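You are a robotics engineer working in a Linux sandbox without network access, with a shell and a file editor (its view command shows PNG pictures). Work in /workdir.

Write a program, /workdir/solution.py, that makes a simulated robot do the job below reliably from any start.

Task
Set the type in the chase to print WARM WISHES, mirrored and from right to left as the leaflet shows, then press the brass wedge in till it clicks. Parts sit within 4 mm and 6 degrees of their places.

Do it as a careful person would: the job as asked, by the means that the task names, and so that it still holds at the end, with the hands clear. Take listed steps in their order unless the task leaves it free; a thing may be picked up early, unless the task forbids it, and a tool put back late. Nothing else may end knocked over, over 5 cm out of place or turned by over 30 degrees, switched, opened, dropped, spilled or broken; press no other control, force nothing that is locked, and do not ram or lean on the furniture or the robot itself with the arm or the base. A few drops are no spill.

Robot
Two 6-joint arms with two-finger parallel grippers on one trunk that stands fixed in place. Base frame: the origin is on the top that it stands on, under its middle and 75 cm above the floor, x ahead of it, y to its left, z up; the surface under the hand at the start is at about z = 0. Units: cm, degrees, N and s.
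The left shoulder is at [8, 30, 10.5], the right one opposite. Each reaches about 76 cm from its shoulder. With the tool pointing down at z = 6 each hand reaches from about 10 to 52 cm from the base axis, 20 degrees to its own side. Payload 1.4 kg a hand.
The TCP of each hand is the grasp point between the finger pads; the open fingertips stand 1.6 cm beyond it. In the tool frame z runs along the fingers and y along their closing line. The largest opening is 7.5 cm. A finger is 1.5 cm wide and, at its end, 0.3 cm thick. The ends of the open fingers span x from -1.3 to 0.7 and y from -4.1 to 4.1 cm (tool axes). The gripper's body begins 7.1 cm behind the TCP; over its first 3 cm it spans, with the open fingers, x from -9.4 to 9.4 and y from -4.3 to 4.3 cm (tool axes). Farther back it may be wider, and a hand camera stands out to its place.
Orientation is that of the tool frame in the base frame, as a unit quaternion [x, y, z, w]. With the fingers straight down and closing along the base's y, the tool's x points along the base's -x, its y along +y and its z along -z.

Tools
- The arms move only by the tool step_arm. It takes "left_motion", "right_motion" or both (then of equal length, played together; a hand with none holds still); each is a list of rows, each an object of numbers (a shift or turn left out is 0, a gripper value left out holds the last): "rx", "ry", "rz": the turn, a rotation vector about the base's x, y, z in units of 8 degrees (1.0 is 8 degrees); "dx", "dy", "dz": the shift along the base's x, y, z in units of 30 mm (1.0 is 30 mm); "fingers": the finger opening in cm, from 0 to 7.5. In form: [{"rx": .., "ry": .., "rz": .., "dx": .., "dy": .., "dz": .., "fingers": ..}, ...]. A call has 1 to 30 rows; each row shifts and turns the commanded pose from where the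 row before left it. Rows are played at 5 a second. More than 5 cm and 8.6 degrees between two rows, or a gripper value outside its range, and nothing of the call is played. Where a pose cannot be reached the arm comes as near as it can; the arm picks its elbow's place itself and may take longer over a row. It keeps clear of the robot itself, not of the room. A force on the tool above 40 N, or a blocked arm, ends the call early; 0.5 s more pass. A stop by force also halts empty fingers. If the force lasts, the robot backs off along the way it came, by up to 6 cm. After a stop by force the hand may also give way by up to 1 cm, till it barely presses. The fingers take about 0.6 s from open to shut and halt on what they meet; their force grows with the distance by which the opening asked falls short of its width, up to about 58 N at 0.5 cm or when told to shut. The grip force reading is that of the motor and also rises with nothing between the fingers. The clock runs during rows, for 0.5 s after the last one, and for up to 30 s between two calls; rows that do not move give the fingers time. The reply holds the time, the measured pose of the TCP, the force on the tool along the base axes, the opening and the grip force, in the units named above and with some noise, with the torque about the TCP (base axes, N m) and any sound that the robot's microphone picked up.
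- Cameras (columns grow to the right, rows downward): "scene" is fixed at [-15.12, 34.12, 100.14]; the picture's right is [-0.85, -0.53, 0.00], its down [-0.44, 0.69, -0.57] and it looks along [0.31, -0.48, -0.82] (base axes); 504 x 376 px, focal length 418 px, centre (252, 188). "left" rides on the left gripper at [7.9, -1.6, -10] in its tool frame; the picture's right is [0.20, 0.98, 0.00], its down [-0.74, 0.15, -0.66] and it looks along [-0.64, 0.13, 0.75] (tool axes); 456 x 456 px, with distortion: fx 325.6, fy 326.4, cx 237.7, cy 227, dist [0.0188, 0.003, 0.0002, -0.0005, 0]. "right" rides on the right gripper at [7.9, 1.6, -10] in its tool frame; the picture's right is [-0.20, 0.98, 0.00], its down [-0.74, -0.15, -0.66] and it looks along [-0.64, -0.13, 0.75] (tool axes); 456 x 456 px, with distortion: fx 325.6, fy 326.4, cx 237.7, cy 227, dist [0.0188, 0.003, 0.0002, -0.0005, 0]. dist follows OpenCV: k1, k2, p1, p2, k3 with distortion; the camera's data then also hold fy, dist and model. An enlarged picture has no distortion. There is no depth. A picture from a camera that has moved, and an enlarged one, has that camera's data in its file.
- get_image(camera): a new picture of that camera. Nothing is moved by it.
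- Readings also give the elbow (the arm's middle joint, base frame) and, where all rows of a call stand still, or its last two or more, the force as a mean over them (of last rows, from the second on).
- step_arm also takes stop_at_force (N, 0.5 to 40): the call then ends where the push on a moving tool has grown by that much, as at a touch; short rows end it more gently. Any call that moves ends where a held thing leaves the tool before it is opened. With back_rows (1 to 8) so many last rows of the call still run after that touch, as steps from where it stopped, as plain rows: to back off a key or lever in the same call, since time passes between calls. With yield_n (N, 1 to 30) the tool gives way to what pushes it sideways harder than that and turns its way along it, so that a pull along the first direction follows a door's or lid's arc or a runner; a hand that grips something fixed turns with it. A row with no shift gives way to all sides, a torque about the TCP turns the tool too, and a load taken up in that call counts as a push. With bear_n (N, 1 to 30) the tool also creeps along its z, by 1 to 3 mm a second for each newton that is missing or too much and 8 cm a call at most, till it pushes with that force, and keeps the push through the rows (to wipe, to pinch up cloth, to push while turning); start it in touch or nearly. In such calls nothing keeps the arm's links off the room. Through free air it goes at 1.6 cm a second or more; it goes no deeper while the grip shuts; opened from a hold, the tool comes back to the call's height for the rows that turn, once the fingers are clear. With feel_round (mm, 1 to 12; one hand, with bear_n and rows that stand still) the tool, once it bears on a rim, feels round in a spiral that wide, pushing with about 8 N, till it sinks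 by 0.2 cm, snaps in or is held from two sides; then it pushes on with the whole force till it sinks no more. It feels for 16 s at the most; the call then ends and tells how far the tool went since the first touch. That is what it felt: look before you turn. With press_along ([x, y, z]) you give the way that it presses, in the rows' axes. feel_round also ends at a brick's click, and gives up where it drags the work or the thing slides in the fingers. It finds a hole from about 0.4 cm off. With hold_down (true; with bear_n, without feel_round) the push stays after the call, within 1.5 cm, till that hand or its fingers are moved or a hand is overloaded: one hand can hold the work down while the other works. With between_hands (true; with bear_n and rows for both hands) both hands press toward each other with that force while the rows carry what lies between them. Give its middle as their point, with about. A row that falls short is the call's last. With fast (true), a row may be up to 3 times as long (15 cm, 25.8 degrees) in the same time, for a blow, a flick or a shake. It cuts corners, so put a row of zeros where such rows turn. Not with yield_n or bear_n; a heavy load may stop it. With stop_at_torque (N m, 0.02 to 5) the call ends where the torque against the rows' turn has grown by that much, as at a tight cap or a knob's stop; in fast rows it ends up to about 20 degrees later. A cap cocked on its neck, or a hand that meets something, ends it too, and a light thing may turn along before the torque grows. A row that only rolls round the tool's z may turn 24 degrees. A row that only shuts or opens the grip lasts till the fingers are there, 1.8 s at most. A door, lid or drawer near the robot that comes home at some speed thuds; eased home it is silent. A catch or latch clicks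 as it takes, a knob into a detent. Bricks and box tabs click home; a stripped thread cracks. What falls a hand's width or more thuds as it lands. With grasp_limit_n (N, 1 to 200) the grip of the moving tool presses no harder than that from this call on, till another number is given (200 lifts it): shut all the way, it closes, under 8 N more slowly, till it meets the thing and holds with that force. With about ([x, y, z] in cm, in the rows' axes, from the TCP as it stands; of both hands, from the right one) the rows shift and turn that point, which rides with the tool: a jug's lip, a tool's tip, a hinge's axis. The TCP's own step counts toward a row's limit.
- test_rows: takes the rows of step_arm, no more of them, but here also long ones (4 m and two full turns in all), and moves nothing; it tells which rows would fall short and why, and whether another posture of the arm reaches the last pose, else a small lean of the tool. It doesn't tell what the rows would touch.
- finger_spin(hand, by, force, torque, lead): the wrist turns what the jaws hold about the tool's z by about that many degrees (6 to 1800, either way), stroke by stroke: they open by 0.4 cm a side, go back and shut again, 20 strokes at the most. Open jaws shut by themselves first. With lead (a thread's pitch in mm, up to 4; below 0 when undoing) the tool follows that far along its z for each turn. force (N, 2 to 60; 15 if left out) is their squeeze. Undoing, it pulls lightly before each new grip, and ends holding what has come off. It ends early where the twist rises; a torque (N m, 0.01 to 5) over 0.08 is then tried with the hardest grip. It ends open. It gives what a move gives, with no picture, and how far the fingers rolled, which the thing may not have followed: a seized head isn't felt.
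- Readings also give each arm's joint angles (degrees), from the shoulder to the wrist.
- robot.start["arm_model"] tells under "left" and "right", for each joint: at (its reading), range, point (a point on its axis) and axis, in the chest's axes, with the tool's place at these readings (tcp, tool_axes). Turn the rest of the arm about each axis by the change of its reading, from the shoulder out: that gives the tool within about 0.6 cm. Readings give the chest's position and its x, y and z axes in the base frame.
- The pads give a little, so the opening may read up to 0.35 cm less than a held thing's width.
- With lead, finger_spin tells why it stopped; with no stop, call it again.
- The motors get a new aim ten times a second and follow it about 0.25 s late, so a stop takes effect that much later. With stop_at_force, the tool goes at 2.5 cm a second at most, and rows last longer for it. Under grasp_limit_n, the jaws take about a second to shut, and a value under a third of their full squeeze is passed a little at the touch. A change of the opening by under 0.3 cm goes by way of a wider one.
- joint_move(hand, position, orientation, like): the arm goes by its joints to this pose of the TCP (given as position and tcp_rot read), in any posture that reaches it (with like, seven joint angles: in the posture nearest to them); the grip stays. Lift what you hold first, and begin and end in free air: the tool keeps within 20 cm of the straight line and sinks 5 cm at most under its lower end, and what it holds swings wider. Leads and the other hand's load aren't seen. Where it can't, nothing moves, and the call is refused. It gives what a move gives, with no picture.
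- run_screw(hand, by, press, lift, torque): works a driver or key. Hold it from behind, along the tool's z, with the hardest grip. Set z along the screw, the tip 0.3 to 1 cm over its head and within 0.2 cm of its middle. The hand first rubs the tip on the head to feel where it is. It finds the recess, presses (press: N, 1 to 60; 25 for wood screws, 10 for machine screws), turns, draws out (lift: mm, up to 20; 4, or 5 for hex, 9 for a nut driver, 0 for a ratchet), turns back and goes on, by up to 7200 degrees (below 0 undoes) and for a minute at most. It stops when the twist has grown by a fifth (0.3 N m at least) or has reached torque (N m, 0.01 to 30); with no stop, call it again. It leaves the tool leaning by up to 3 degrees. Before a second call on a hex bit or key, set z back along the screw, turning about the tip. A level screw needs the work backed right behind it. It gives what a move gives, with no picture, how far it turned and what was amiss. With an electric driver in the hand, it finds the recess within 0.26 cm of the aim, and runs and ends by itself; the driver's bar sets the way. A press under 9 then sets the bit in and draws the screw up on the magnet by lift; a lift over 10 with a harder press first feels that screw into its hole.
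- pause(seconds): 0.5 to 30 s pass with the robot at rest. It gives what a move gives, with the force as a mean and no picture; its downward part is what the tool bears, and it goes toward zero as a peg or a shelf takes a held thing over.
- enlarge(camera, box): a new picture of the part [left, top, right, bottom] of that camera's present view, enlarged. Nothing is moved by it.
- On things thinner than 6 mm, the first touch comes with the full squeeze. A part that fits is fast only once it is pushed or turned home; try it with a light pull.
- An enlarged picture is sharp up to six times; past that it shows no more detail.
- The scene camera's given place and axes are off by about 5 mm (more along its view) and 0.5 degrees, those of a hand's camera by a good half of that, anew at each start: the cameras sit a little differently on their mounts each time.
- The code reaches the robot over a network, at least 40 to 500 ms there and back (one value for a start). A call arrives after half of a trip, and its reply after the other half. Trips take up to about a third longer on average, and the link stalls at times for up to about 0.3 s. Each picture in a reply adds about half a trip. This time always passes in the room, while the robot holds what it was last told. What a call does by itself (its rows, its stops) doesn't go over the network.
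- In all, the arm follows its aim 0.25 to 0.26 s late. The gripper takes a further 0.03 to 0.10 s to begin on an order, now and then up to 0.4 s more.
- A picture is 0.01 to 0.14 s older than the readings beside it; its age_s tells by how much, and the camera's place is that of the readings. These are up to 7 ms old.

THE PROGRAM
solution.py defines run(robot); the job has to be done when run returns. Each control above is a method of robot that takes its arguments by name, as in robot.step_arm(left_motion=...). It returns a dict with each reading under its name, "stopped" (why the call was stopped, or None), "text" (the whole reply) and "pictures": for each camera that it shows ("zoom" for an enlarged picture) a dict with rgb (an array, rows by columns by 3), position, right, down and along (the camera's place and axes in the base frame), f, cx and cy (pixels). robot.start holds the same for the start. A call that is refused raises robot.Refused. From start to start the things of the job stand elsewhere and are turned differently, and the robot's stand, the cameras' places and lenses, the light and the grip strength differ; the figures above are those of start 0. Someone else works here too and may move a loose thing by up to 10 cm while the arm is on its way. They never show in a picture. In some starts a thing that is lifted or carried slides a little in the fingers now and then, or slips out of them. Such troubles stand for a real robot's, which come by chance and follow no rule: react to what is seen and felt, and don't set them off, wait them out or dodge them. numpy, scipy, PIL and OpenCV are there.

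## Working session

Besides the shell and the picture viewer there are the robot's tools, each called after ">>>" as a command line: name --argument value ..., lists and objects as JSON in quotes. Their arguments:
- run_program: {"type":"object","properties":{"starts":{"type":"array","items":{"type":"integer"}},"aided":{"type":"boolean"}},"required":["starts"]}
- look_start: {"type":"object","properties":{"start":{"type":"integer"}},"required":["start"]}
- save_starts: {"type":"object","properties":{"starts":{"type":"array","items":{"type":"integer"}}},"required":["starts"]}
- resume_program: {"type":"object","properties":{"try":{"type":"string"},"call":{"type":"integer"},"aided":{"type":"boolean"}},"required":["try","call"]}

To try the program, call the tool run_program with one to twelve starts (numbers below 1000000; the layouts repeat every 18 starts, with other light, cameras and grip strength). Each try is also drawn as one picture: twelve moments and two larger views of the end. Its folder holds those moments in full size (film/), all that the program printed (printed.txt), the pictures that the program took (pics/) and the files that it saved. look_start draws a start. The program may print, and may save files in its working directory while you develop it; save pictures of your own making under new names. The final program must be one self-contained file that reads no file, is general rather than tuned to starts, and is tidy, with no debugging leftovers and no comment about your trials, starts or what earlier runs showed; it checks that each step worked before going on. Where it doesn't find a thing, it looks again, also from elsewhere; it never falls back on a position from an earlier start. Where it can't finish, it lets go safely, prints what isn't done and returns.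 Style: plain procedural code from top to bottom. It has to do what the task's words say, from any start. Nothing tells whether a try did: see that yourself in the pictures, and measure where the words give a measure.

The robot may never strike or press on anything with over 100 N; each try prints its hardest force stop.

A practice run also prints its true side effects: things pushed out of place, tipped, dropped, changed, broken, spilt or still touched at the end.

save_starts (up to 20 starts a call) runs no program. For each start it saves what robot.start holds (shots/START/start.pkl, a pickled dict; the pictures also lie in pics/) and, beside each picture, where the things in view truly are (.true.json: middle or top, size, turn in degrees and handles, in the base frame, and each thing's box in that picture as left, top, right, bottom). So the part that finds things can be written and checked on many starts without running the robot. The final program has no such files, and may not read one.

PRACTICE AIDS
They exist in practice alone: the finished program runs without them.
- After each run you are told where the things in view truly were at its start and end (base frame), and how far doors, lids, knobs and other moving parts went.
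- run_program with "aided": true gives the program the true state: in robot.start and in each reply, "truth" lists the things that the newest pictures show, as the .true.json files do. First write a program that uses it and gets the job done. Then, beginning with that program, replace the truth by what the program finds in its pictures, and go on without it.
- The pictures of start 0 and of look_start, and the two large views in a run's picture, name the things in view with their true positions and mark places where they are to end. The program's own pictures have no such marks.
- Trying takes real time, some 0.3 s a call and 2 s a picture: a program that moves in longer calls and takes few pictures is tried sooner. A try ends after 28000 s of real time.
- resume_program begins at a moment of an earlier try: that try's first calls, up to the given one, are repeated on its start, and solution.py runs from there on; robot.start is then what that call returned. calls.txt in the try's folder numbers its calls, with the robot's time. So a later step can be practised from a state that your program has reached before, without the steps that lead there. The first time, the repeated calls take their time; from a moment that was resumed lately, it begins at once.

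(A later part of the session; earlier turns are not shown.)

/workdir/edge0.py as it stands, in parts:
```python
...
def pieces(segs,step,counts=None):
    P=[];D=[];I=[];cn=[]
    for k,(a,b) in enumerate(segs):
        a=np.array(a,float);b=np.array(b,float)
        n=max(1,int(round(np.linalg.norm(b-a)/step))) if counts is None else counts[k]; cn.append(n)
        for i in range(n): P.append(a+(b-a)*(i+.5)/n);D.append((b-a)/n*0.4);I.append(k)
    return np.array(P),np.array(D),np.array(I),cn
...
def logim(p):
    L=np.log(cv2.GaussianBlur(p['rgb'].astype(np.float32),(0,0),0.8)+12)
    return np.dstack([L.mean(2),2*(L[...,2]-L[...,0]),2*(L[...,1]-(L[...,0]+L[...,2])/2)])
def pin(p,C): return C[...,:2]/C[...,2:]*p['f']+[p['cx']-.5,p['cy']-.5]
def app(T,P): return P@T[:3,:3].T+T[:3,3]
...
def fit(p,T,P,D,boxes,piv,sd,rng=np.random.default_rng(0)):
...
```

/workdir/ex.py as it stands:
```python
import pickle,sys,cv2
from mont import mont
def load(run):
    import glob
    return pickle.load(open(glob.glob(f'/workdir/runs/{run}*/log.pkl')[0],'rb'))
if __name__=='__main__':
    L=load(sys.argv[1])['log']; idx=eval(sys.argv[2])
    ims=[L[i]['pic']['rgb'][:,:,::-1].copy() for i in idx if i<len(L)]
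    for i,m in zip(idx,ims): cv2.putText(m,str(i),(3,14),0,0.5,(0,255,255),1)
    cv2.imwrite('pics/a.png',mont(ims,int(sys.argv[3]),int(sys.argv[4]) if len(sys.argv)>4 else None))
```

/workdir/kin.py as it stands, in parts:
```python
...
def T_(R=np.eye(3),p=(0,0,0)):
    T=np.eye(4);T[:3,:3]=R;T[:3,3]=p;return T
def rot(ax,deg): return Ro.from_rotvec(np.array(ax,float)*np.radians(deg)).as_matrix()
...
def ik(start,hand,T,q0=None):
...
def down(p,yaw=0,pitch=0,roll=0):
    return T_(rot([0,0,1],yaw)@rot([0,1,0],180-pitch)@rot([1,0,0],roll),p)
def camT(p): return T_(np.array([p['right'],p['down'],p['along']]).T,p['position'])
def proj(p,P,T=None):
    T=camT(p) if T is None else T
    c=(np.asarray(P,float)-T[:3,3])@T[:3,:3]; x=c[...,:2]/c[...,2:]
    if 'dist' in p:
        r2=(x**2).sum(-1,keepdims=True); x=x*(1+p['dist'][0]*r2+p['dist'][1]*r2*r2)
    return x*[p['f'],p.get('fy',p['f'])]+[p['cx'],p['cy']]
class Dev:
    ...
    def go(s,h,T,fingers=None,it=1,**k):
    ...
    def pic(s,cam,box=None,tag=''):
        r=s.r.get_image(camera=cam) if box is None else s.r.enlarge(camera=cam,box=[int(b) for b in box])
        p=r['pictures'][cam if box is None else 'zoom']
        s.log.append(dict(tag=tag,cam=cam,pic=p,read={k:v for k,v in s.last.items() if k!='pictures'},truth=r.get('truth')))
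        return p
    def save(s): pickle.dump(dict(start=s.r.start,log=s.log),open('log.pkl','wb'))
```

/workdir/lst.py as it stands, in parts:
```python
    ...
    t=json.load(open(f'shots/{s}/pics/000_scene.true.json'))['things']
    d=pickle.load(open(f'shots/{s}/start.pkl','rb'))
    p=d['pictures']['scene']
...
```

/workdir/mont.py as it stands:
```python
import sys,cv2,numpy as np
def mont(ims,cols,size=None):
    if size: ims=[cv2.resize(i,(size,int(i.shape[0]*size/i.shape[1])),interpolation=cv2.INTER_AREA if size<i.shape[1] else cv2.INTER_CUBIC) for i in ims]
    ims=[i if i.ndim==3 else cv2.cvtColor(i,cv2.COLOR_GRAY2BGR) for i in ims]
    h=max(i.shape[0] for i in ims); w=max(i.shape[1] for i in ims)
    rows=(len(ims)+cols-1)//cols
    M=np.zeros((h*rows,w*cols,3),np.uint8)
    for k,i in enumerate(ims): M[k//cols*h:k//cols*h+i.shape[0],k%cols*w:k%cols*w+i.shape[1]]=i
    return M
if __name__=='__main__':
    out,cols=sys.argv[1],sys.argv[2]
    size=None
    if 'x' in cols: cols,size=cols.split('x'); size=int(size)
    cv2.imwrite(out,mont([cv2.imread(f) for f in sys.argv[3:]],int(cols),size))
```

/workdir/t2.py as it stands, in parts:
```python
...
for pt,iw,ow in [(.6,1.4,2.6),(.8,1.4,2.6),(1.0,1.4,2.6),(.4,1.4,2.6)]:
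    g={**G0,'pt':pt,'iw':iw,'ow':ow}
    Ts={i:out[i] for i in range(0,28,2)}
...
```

View /workdir/pics/a.png

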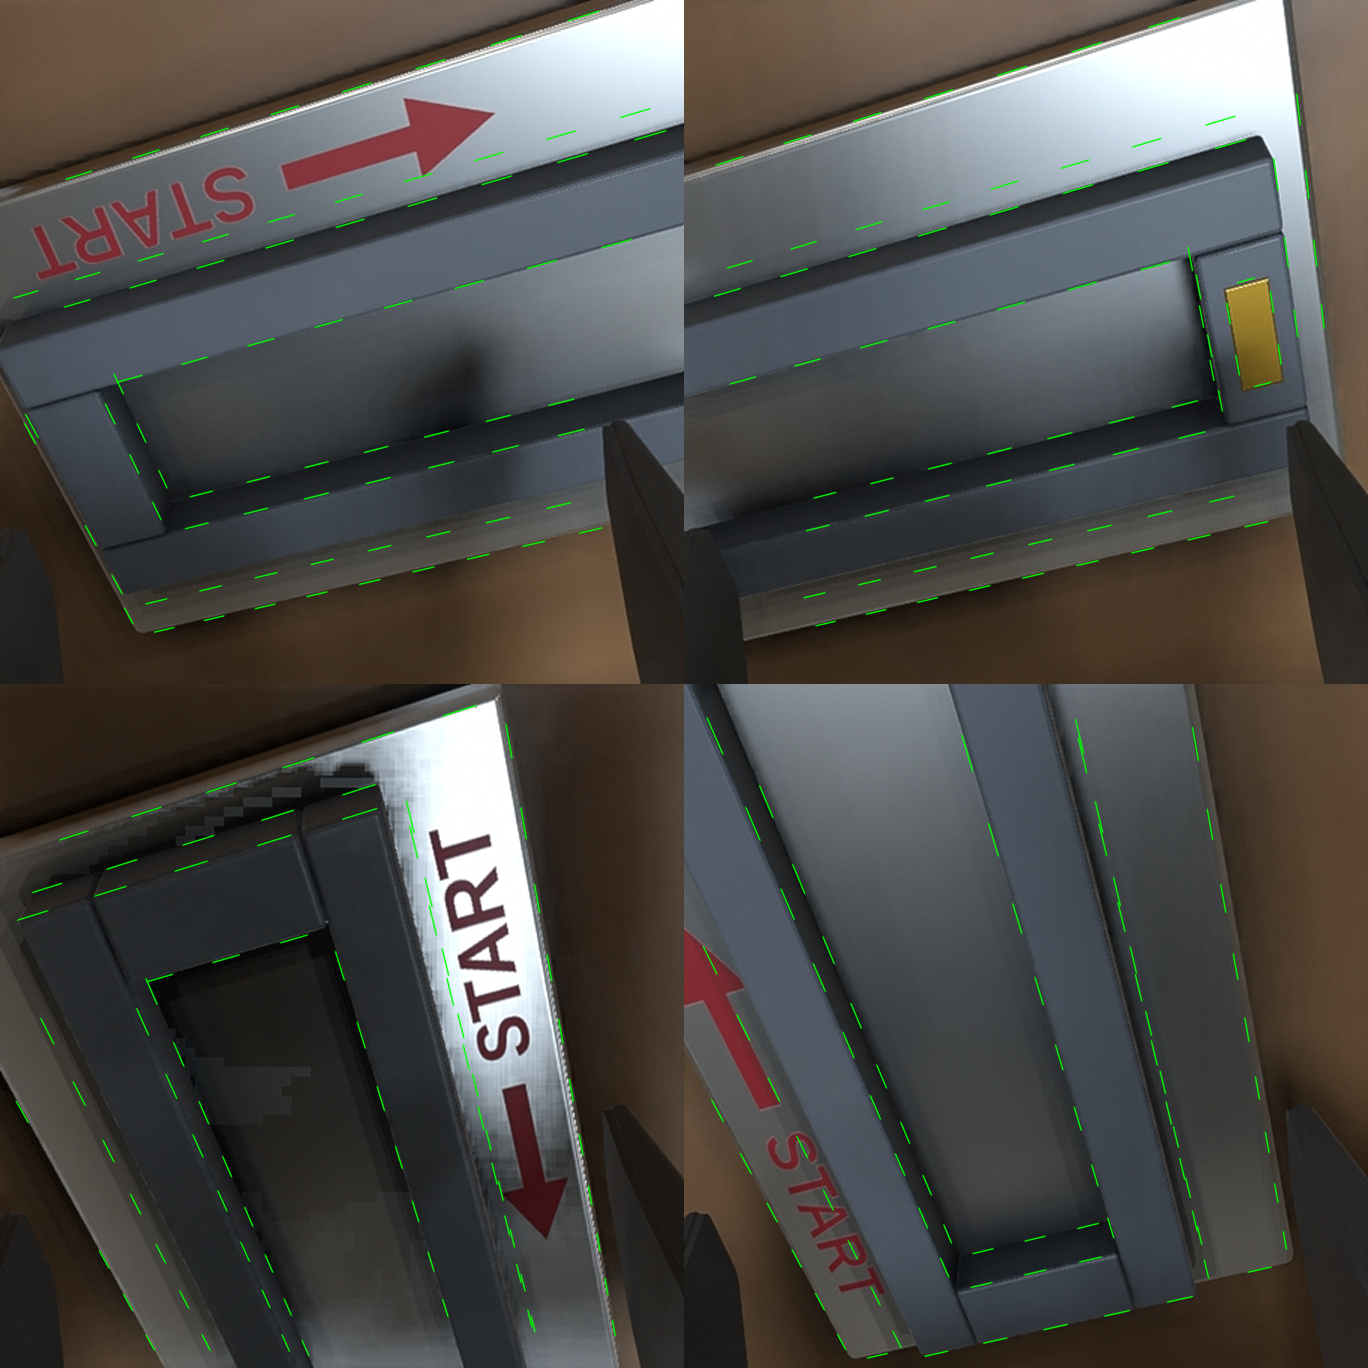

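```bash
cd /workdir; sed -i "s/for pt,iw,ow in .*/for pt,iw,ow in [(.8,1.36,2.36),(.6,1.36,2.36)]:/; s/g={\*\*G0,'pt':pt,/g={**G0,'il':11.15,'ol':12.35,'bx':11.75,'bw':.3,'bl':.83,'pt':pt,/; s/^keys=.*/keys='pt ol ow il iw bx bw bl pw'.split()/" t2.py; time python3 t2.py
```

```text
{'pl': 12.85, 'pw': 4.004, 'pt': 0.893, 'ol': 12.355, 'ow': 2.355, 'il': 11.149, 'iw': 1.368, 'h': 1.8, 'bx': 11.777, 'bw': 0.298, 'bl': 0.806, 'y0': 0.0} 2635.097129084521
{'pl': 12.85, 'pw': 4.019, 'pt': 0.893, 'ol': 12.354, 'ow': 2.364, 'il': 11.144, 'iw': 1.373, 'h': 1.8, 'bx': 11.775, 'bw': 0.299, 'bl': 0.809, 'y0': 0.0} 2631.779877659802
0 [-0.28  0.19  0.54] [ 0.23 -0.32 -4.6 ] [30.7, 10.0, 0.0, 99.5, 70.5, 89.9, 36.0]
2 [-0.28  0.39  0.55] [ 0.36 -0.72 -4.44] [17.0, 3.2, 0.0, 116.4, 60.5, 90.0, 22.1]
4 [-0.06  0.25  0.35] [-0.36 -0.5  -4.72] [40.9, 22.6, 0.0, 92.0, 65.0, 90.1, 45.8]
6 [-0.51 -0.06  0.3 ] [-0.94 -0.5  -5.1 ] [45.6, 26.0, 0.0, 87.5, 66.6, 90.3, 5.9]
8 [-0.55 -0.8   0.32] [-0.57  0.49 -4.88] [50.4, 25.1, 0.0, 91.3, 63.9, 90.1, -34.8]
10 [-0.77 -0.64  0.42] [ 0.1   0.01 -4.61] [46.3, 15.8, 0.0, 92.0, 72.1, 89.8, -38.7]
12 [-0.64  0.86  0.45] [-0.38 -0.48 -4.87] [42.2, 11.2, 0.0, 109.6, 59.3, 90.2, -42.8]
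14 [-0.78 -0.59  0.55] [ 0.45  0.11 -4.65] [29.7, 0.1, 0.0, 121.6, 58.1, 89.7, -55.2]
16 [-0.72 -0.03  0.54] [-0.14 -0.64 -4.94] [24.1, 4.4, 0.0, 117.4, 58.1, 90.1, -15.9]
18 [0.28 0.39 0.71] [ 0.37 -0.15 -4.51] [11.8, -0.8, 0.0, 122.7, 58.1, 89.9, 61.9]
20 [ 0.73 -0.22  0.65] [ 0.76  1.13 -4.92] [10.9, -8.5, 0.0, 129.8, 58.7, 90.1, 106.0]
22 [0.12 0.44 0.48] [-1.44 -0.4  -4.7 ] [32.6, 17.6, 0.0, 91.6, 86.9, 78.0, 35.7]
24 [-0.39  0.32  0.53] [ 0.04 -0.32 -4.42] [31.6, 9.1, 0.0, 100.8, 70.6, 89.9, 31.3]
26 [-0.43  0.29  0.53] [ 0.14 -0.37 -4.41] [31.3, 7.8, 0.0, 102.2, 69.9, 89.9, 31.2]
real	0m11.779s
user	0m22.845s
sys	0m0.185s
```

View /workdir/pics/a.png

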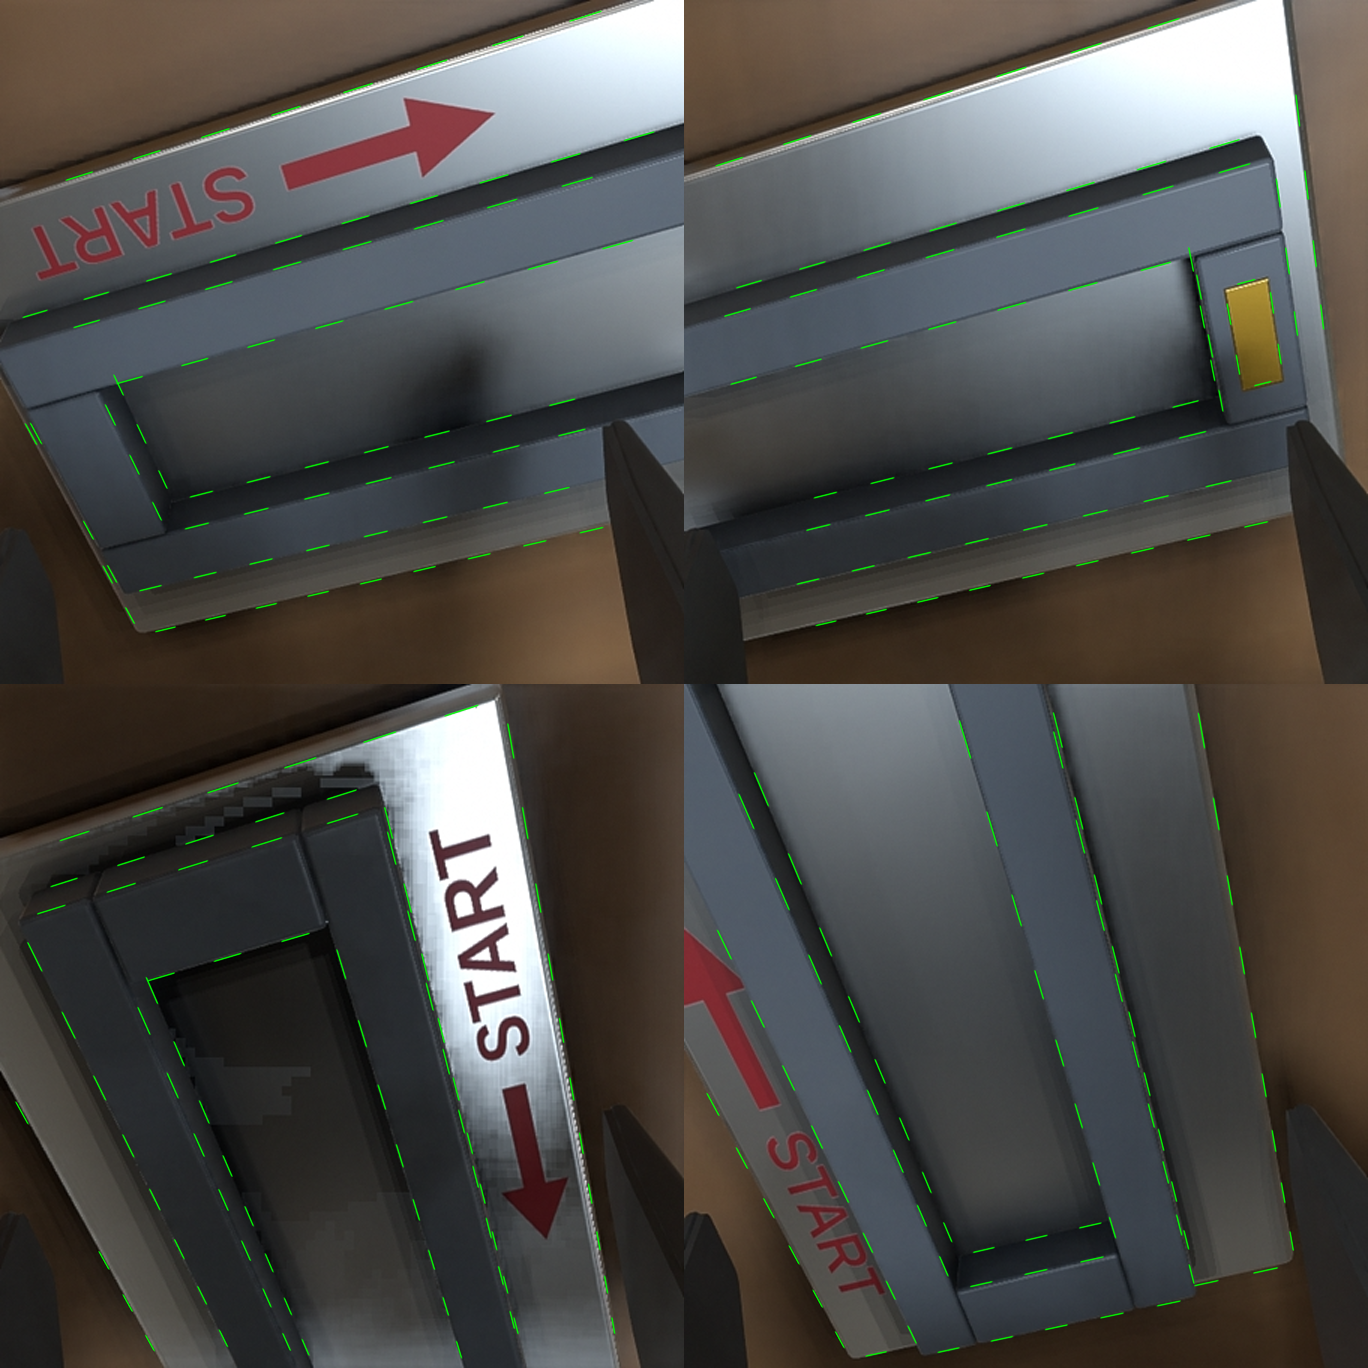

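```bash
cd /workdir
cat > prog.py <<'E'
def run(robot):
    D=Dev(robot)
    B=[('W',26.6,7.5,.4,-96),('A',39.5,-8.3,0,-13),('R',45.7,19.5,0,89),('M',16.6,-33.7,0,-96),('*',44.6,-2.7,0,-64),('W',17.4,-4.5,0,-123),('I',9,7,0,88),('S',38.6,-36.7,.4,-102),('H',37.9,-44.6,.4,57),('E',35,6.3,.4,30),('S',23.8,-53.1,0,-65),('wedge',40,-1.5,0,-80),('O',35.5,11.5,.4,-96),('N',23.5,11.5,.4,-94),('T',29.5,-38.5,.4,-88)]
    for h,names in (('right',[10,14,8,7,3,5,1,4,11]),('left',[2,12,9,0,13,6])):
        cam=np.array([7.9,1.6 if h=='right' else -1.6,-10])
        for k in names:
            n,x,y,z,yaw=B[k]
            views=[(yw,lean,off) for yw,lean,off in [(0,14,0),(80,14,0),(-80,14,0),(120,14,0),(-120,14,0),(50,0,9),(-50,0,9),(110,0,9),(-110,0,9)]]
            got=[0,0]
            for yw,lean,off in views:
                T=down([0,0,0],yw,lean); T[:3,3]=np.array([x,y,20])-T[:3,:3]@cam+T[:3,0]*off
                pts=np.array([[-9.4,6.5,-5.5],[-9.4,-6.5,-5.5],[0,4,0],[0,-4,0],[9,0,-10],[-12,0,-16]])@T[:3,:3].T+T[:3,3]
                q,ok=ik(robot.start,h,T)
                if not ok or (pts[:,0]-0.25*pts[:,2]).max()>46 or got[off>0]>=2 or np.hypot(pts[:,0],pts[:,1]).min()<9 or np.hypot(pts[:,0]-6,abs(pts[:,1])-30).min()<10 or q[3]>86: continue
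                got[off>0]+=1
                D.go(h,T,it=2)
                p=D.pic(h,[0,0,456,456],tag=(n,x,y,z,yaw,'full'))
                c=proj(p,[x,y,z+1.6]); D.pic(h,np.clip(np.r_[c-65,c+65],0,456),tag=(n,x,y,z,yaw,'zoom'))
            print(n,got)
        D.go(h,down([32,-32 if h=='right' else 32,11]))
    D.save()
E
python3 - <<'E'
from kin import *
print(down([0,0,0],0,14))
E
cat kin.py prog.py > solution.py
```

```text
[[-0.97  0.    0.24  0.  ]
 [ 0.    1.    0.    0.  ]
 [-0.24  0.   -0.97  0.  ]
 [ 0.    0.    0.    1.  ]]
```

```bash
cd /workdir; sed -i 's/,14,0)/,-14,0)/g' prog.py; cat kin.py prog.py > solution.py
```

```text
(no output)
```

>>> run_program --starts '[3]' --aided true

```text
start 3: the program ran to its end; ended at 250 s after 182 calls; force stops 2, the hardest at 46 N; side effects: none; picture: runs/007_start3/film.png
truly, at the start (base frame, cm): type chase middle [28.9, -13.4, 0.9], turned -95.0 degrees; letter w block middle [26.6, 7.5, 1.6], turned -96.0 degrees; letter a block middle [39.5, -8.3, 1.2], turned -13.0 degrees; letter r block middle [45.7, 19.5, 1.2], turned 89.0 degrees; letter m block middle [16.6, -33.7, 1.2], turned -96.0 degrees; snowflake block middle [44.6, -2.7, 1.2], turned -64.0 degrees; letter w block middle [17.4, -4.5, 1.2], turned -123.0 degrees; letter i block middle [9.0, 7.0, 1.2], turned 88.0 degrees; letter s block middle [38.6, -36.7, 1.6], turned -102.0 degrees; letter h block middle [37.9, -44.6, 1.6], turned 57.0 degrees; letter e block middle [35.0, 6.3, 1.6], turned 30.0 degrees; brass wedge middle [40.0, -1.5, 1.6], turned -80.0 degrees; round album tag middle [44.5, 34.0, 1.8], turned -86.0 degrees; paper leaf spray middle [31.0, 32.5, 1.1], turned -90.0 degrees; leaf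 rest middle [31.0, 32.5, 0.4], turned -90.0 degrees; snowflake stud middle [32.8, 39.5, 0.4], turned -90.0 degrees
truly, at the end (base frame, cm): type chase middle [28.9, -13.4, 0.9], turned -95.0 degrees; letter w block middle [26.6, 7.5, 1.6], turned -96.0 degrees; letter a block middle [39.5, -8.3, 1.2], turned -13.0 degrees; letter r block middle [45.7, 19.5, 1.2], turned 89.0 degrees; letter m block middle [16.6, -33.7, 1.2], turned -96.0 degrees; snowflake block middle [44.6, -2.7, 1.2], turned -64.0 degrees; letter w block middle [17.4, -4.5, 1.2], turned -123.0 degrees; letter i block middle [9.0, 7.0, 1.2], turned 88.0 degrees; letter s block middle [38.6, -36.7, 1.6], turned -102.0 degrees; letter h block middle [37.9, -44.6, 1.6], turned 57.0 degrees; letter e block middle [35.0, 6.3, 1.6], turned 30.0 degrees; brass wedge middle [40.0, -1.5, 1.6], turned -80.0 degrees; paper leaf spray middle [31.0, 32.5, 1.1], turned -90.0 degrees; leaf rest middle [31.0, 32.5, 0.4], turned -90.0 degrees; letter t block middle [31.2, -40.5, 1.6], turned -87.0 degrees; snowflake stud middle [32.8, 39.5, 0.4], turned -90.0 degrees
ked (forearm on something outside); the commanded pose is now the measured one []
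stopped in row 6 (right hand): the arm was blocked (forearm on something outside); the commanded pose is now the measured one []
S [2, 2]
T [2, 2]
None ['right hand out of reach, approached as far as the arm can: row 5 (row 5: joint 6 at its end (1 is at the shoulder); short by 0.4 cm and 5.0 degrees)']
None ['right hand out of reach, approached as far as the arm can: row 1 (row 1: joint 6 at its end (1 is at the shoulder); short by 0.5 cm and 7.0 degrees)']
H [2, 2]
stopped in row 3 (right hand): the arm was blocked; the commanded pose is now the measured one []
None ['right hand out of reach, approached as far as the arm can: row 10 (row 10: joint 6 at its end (1 is at the shoulder); short by 0.6 cm and 7.0 degrees)']
S [2, 2]
M [1, 0]
W [1, 2]
None ['right hand out of reach, approached as far as the arm can: row 4 (row 4: joint 6 at its end (1 is at the shoulder); short by 0.7 cm and 7.0 degrees)']
None ['right hand out of reach, approached as far as the arm can: row 1 (row 1: joint 6 at its end (1 is at the shoulder); short by 0.5 cm and 7.0 degrees)']
A [2, 2]
* [0, 0]
None ['right hand out of reach, approached as far as the arm can: row 8 (row 8: joint 6 at its end (1 is at the shoulder); short by 0.1 cm and 7.0 degrees)']
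None ['right hand out of reach, approached as far as the arm can: row 1 (row 1: joint 6 at its end (1 is at the shoulder); short by 0.1 cm and 7.0 degrees)']
None ['right hand out of reach, approached as far as the arm can: row 1 (row 1: joint 6 at its end (1 is at the shoulder); short by 0.2 cm and 7.0 degrees)']
None ['right hand out of reach, approached as far as the arm can: row 1 (row 1: joint 6 at its end (1 is at the shoulder); short by 0.2 cm and 7.0 degrees)']
wedge [1, 1]
R [1, 0]
None ['left hand out of reach, approached as far as the arm can: row 5 (row 5: joint 6 at its end (1 is at the shoulder); short by 0.2 cm and 5.0 degrees)']
None ['left hand out of reach, approached as far as the arm can: row 1 (row 1: joint 6 at its end (1 is at the shoulder); short by 0.4 cm and 7.0 degrees)']
O [2, 2]
None ['left hand out of reach, approached as far as the arm can: row 3 (row 3: joint 6 at its end (1 is at the shoulder); short by 0.5 cm and 6.0 degrees)']
None ['left hand out of reach, approached as far as the arm can: row 1 (row 1: joint 6 at its end (1 is at the shoulder); short by 0.5 cm and 7.0 degrees)']
E [2, 2]
W [2, 2]
N [2, 2]
I [1, 1]
```

```bash
cd /workdir; head -8 runs/007_start3/printed.txt; python3 - <<'E'
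from ex import load
L=load('007')['log']
for i,l in enumerate(L[:26:2]): print(2*i,l['tag'][0],l['read']['right_position'],l['read']['right_joint angles'],l['read']['right_elbow'],l['read']['stopped'])
print([(i,l['tag'][0]) for i,l in enumerate(L) if i%2])
E
python3 ex.py 007 "range(1,100,2)" 9 175
```

```text
stopped in row 2 (right hand): the arm was blocked (forearm on something outside); the commanded pose is now the measured one []
stopped in row 5 (right hand): the force on the tool passed its limit at 44 N (the readings are from after the stop); the commanded pose is now the measured one []
stopped in row 3 (right hand): the force on the tool passed its limit at 46 N (the readings are from after the stop); the commanded pose is now the measured one []
stopped in row 12 (right hand): the arm was blocked (forearm on something outside); the commanded pose is now the measured one []
stopped in row 6 (right hand): the arm was blocked (forearm on something outside); the commanded pose is now the measured one []
S [2, 2]
T [2, 2]
None ['right hand out of reach, approached as far as the arm can: row 5 (row 5: joint 6 at its end (1 is at the shoulder); short by 0.4 cm and 5.0 degrees)']
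0 S [29.81, -50.05, 10.98] [-30.6, 29.8, 0.0, 75.7, 90.0, 98.5, -37.2] [19.17, -37.79, 33.42] stopped in row 2 (right hand): the arm was blocked (forearm on something outside); the commanded pose is now the measured one
2 S [26.22, -48.36, 8.26] [-25.3, -6.7, 0.0, 124.1, 58.7, 103.4, -105.5] [4.89, -29.44, 36.79] None
4 S [27.82, -48.82, 10.98] [-35.9, 3.3, 0.0, 103.8, 72.9, 83.4, -90.1] [9.14, -32.46, 36.89] stopped in row 3 (right hand): the force on the tool passed its limit at 46 N (the readings are from after the stop); the commanded pose is now the measured one
6 S [22.8, -45.12, 12.82] [-38.7, 8.1, 0.0, 97.8, 84.3, 89.7, -17.9] [10.53, -33.58, 36.35] stopped in row 6 (right hand): the arm was blocked (forearm on something outside); the commanded pose is now the measured one
8 T [34.71, -40.11, 8.4] [-15.2, 29.6, 0.0, 80.5, 83.5, 93.8, -15.0] [20.54, -33.77, 33.39] None
10 T [31.96, -33.62, 8.43] [9.4, 3.9, 0.0, 113.5, 67.1, 103.2, -70.0] [9.69, -29.62, 36.42] None
12 T [29.97, -40.4, 10.0] [-14.6, 1.2, 0.0, 109.2, 69.5, 90.2, -64.8] [8.77, -30.49, 36.71] None
14 T [27.6, -38.68, 9.96] [-26.3, 0.3, 0.0, 110.1, 69.6, 89.9, 24.1] [7.75, -30.84, 37.01] None
16 H [40.3, -39.61, 8.42] [-2.4, 20.3, 0.0, 93.4, 68.2, 103.6, -82.3] [17.13, -30.29, 35.21] None
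18 H [39.26, -41.3, 8.45] [-6.5, 6.9, 0.0, 110.3, 56.3, 102.6, -117.8] [11.37, -30.33, 36.77] None
20 H [38.42, -46.47, 9.95] [-20.3, 23.3, 0.0, 82.2, 74.6, 90.3, -70.2] [17.61, -34.43, 35.0] None
22 H [35.94, -44.75, 10.0] [-29.0, 22.9, 0.0, 82.7, 74.5, 89.8, 20.9] [16.87, -36.07, 34.96] None
24 S [38.35, -41.58, 9.3] [-30.3, 28.7, 0.0, 79.2, 79.9, 79.4, 47.8] [18.74, -37.42, 33.67] None
[(1, 'S'), (3, 'S'), (5, 'S'), (7, 'S'), (9, 'T'), (11, 'T'), (13, 'T'), (15, 'T'), (17, 'H'), (19, 'H'), (21, 'H'), (23, 'H'), (25, 'S'), (27, 'S'), (29, 'S'), (31, 'S'), (33, 'M'), (35, 'W'), (37, 'W'), (39, 'W'), (41, 'A'), (43, 'A'), (45, 'A'), (47, 'A'), (49, 'wedge'), (51, 'wedge'), (53, 'R'), (55, 'O'), (57, 'O'), (59, 'O'), (61, 'O'), (63, 'E'), (65, 'E'), (67, 'E'), (69, 'E'), (71, 'W'), (73, 'W'), (75, 'W'), (77, 'W'), (79, 'N'), (81, 'N'), (83, 'N'), (85, 'N'), (87, 'I'), (89, 'I')]
```

View /workdir/pics/a.png

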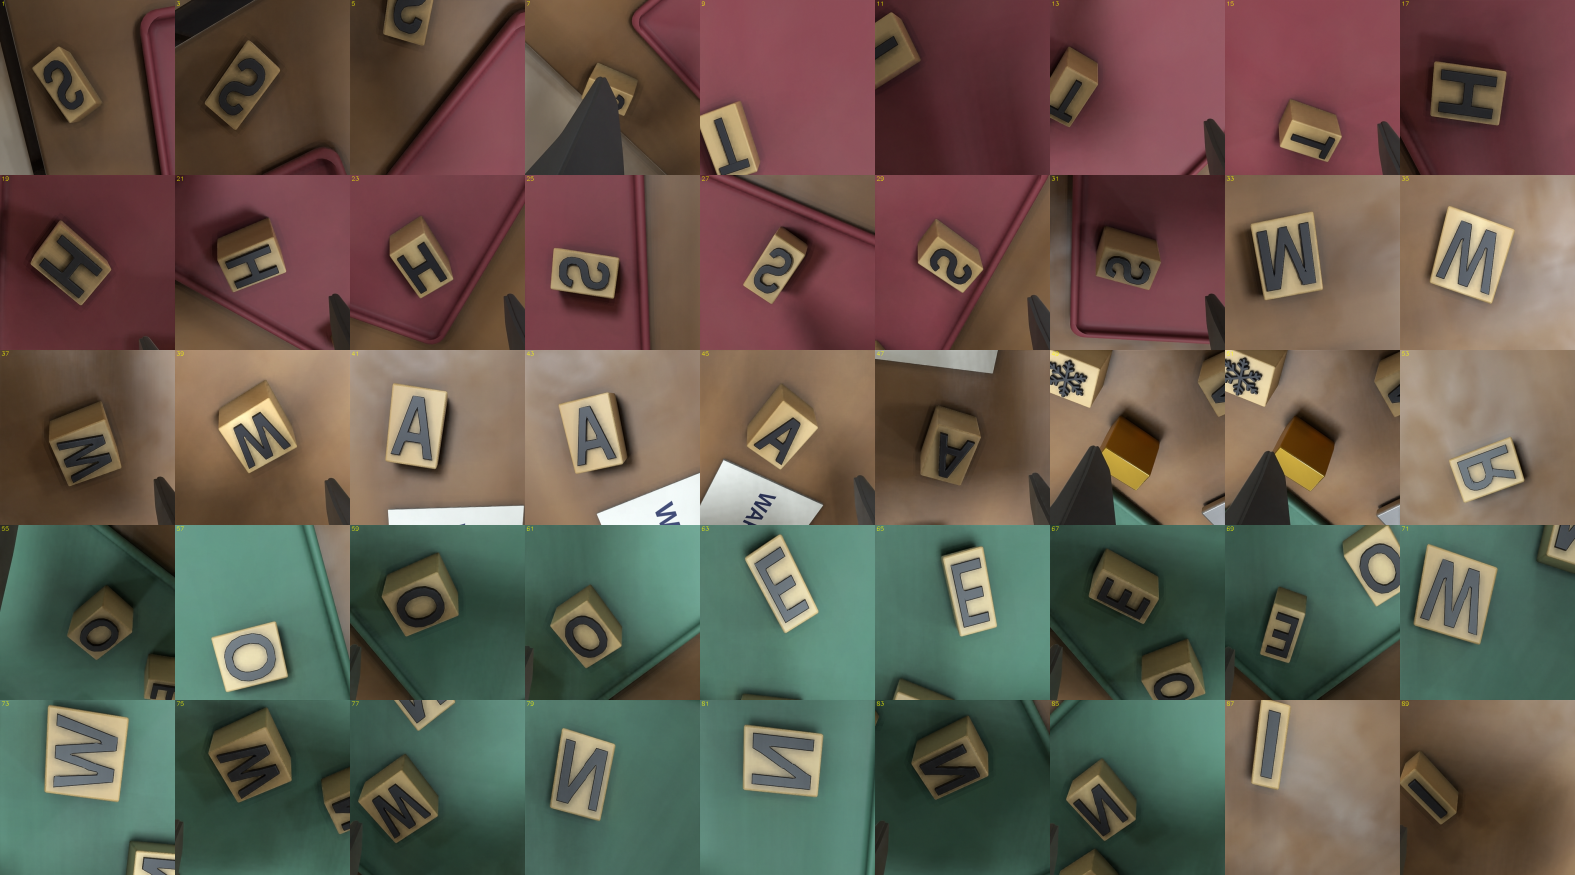

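```bash
cd /workdir
cat > t3.py <<'E'
from kin import *
from mont import mont
ims=[]
for s in range(18):
    p=pickle.load(open(f'shots/{s}/start.pkl','rb'))['pictures']['scene']
    k=3.2; X,Y=np.meshgrid(np.arange(80,-15,-1/k),np.arange(65,-95,-1/k),indexing='ij')
    uv=proj(p,np.dstack([X,Y,0*X])).astype(np.float32)-.5
    im=cv2.remap(p['rgb'][:,:,::-1],uv,None,cv2.INTER_LINEAR)
    for x in range(0,80,10):
        for y in range(-90,61,10): cv2.circle(im,(int((65-y)*k),int((80-x)*k)),1,(0,255,255) if x%50 and y%50 else (255,0,0),-1)
    cv2.putText(im,str(s),(3,14),0,0.5,(0,255,255),1); ims.append(im)
cv2.imwrite('pics/a.png',mont(ims[:9],3));cv2.imwrite('pics/b.png',mont(ims[9:],3))
E
python3 t3.py
```

```text
(no output)
```

View /workdir/pics/a.png

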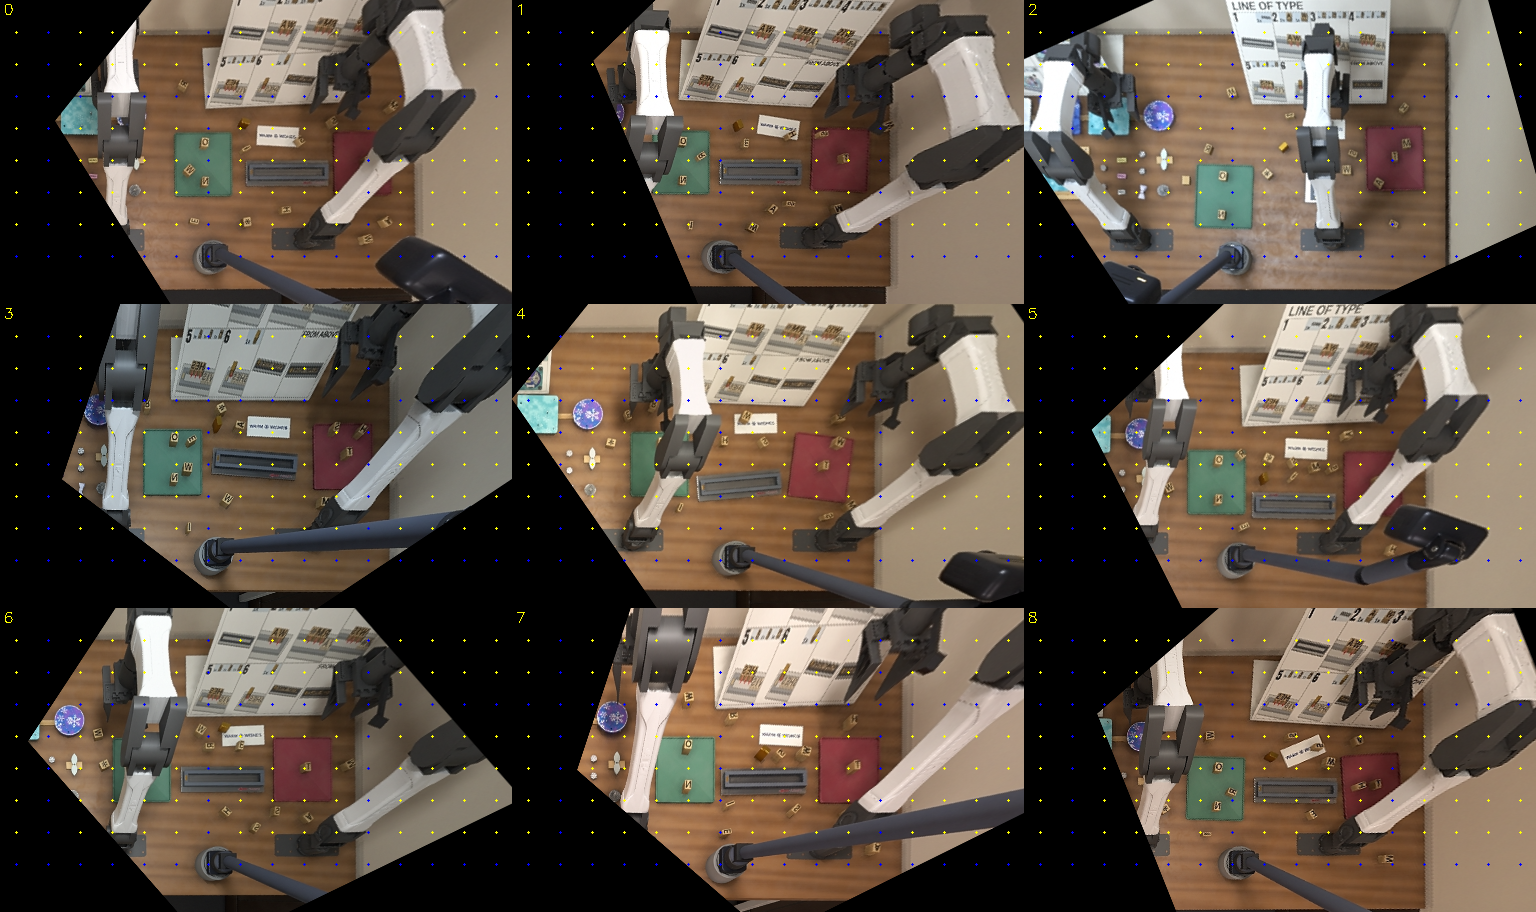

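View /workdir/pics/b.png

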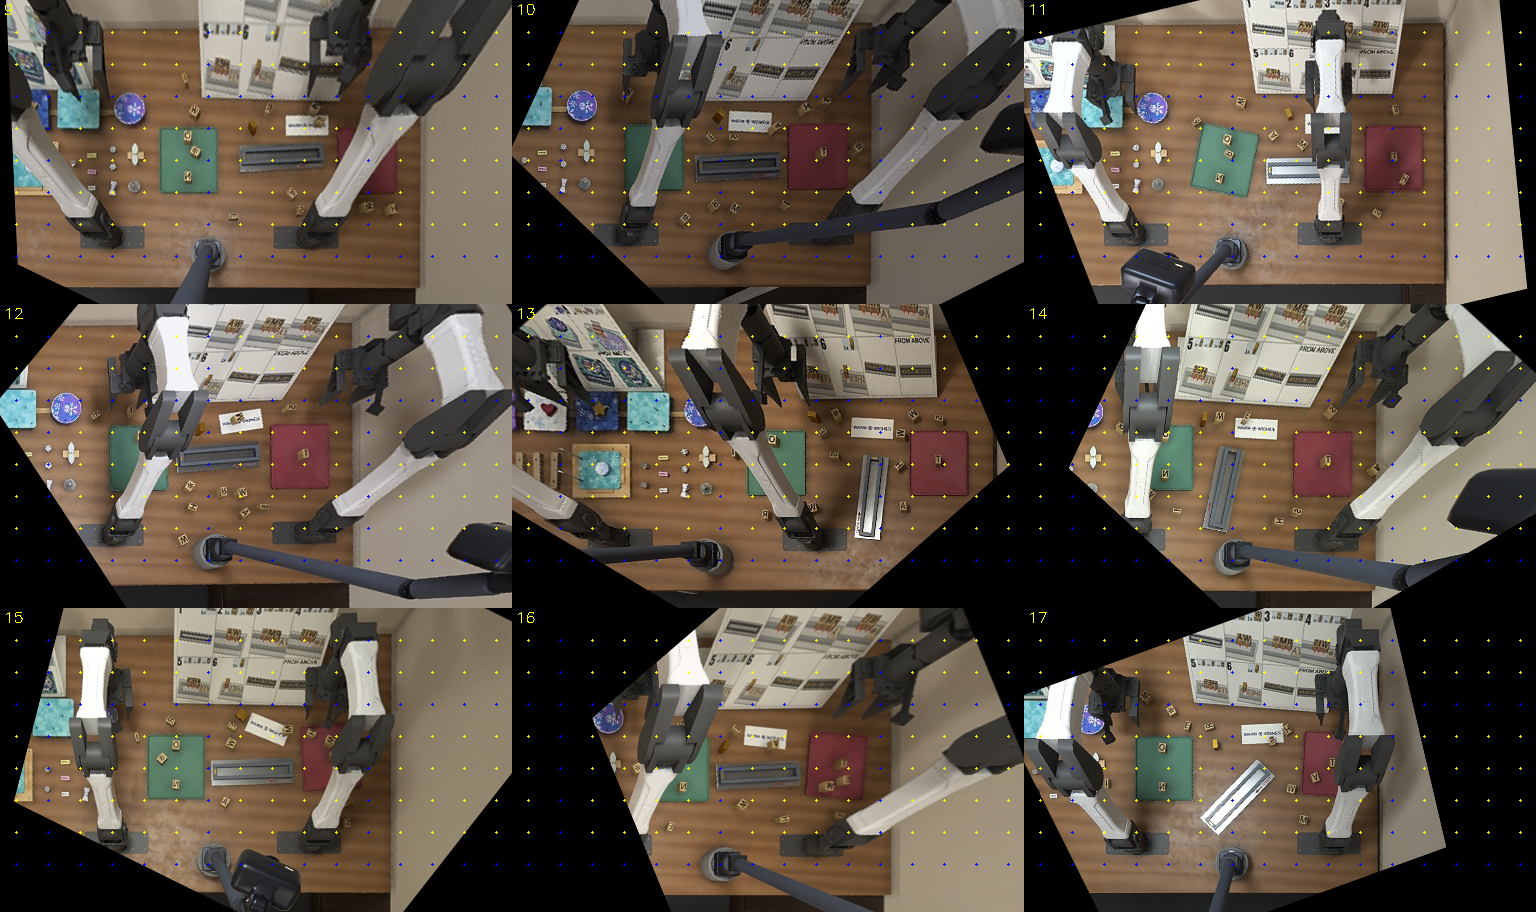

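```bash
cd /workdir
cat > t4.py <<'E'
from edge0 import *
from ex import load
from mont import mont
L=load('007')['log']
Wd=dict(W=2.5,A=2.0,R=1.7,M=2.3,I=1.0,S=1.5,H=1.8,E=1.4,O=1.9,N=1.8,T=1.6)
ims=[];out={}
for i in [1,3,17,19,25,27,33,35,41,43,53,57,63,65,71,73,79,81,87,15,13,9]:
    l=L[i];p=l['pic'];n,x,y,z,yaw,_=l['tag']; p['L']=logim(p); p['mask']=np.zeros((456,456),np.uint8)
    Tc=camT(p); k=50; X,Y=np.meshgrid(np.arange(-4,4,1/k),np.arange(4,-4,-1/k)); To=T_(rot([0,0,1],yaw),[x,y,z])
    uv=pin(p,app(np.linalg.inv(Tc)@To,np.dstack([X,Y,0*X+2.1]))).astype(np.float32)
    im=cv2.remap(p['rgb'][:,:,::-1],uv,None,cv2.INTER_LINEAR)
    R=np.log(cv2.GaussianBlur(im[...,2].astype(np.float32),(0,0),1.5)+8); bh=cv2.morphologyEx(R,cv2.MORPH_BLACKHAT,cv2.getStructuringElement(2,(35,35)))
    c=cv2.GaussianBlur(np.minimum(bh,.5)*(cv2.erode(im.max(2),np.ones((25,25)))>0),(0,0),30); r,cc=np.unravel_index(c.argmax(),c.shape)
    To=To@T_(p=[X[r,cc],Y[r,cc],0]); w=Wd[n]
    best=None
    for a in (-8,-4,0,4,8):
        cs=[(-w/2,-1.3,2.1),(w/2,-1.3,2.1),(w/2,1.3,2.1),(-w/2,1.3,2.1)]; P,D,I,_=pieces([(cs[j],cs[(j+1)%4]) for j in range(4)],.3)
        T0=np.linalg.inv(Tc)@To@T_(rot([0,0,1],a)); T,q,_=fit(p,T0,P,D,[],app(T0,np.array([0,0,2.1])),[.25,.25,.6,.003,.003,.04])
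        if best is None or q>best[1]: best=T,q
    T,q=best; k=100; X,Y=np.meshgrid((np.arange(300)-149.5)/k,(149.5-np.arange(300))/k)
    im=cv2.remap(p['rgb'][:,:,::-1],pin(p,app(T,np.dstack([X,Y,0*X+2.1]))).astype(np.float32),None,cv2.INTER_LINEAR)
    out[i]=T
    for c in cs: cv2.circle(im,(int(150+c[0]*k),int(150-c[1]*k)),2,(0,255,0),-1)
    cv2.putText(im,f'{i} {q:.2f}',(3,14),0,0.5,(0,255,255),1); ims.append(im)
cv2.imwrite('pics/a.png',mont(ims,6,260)); pickle.dump(out,open('t4.pkl','wb'))
E
python3 t4.py
```

```text
(no output)
```

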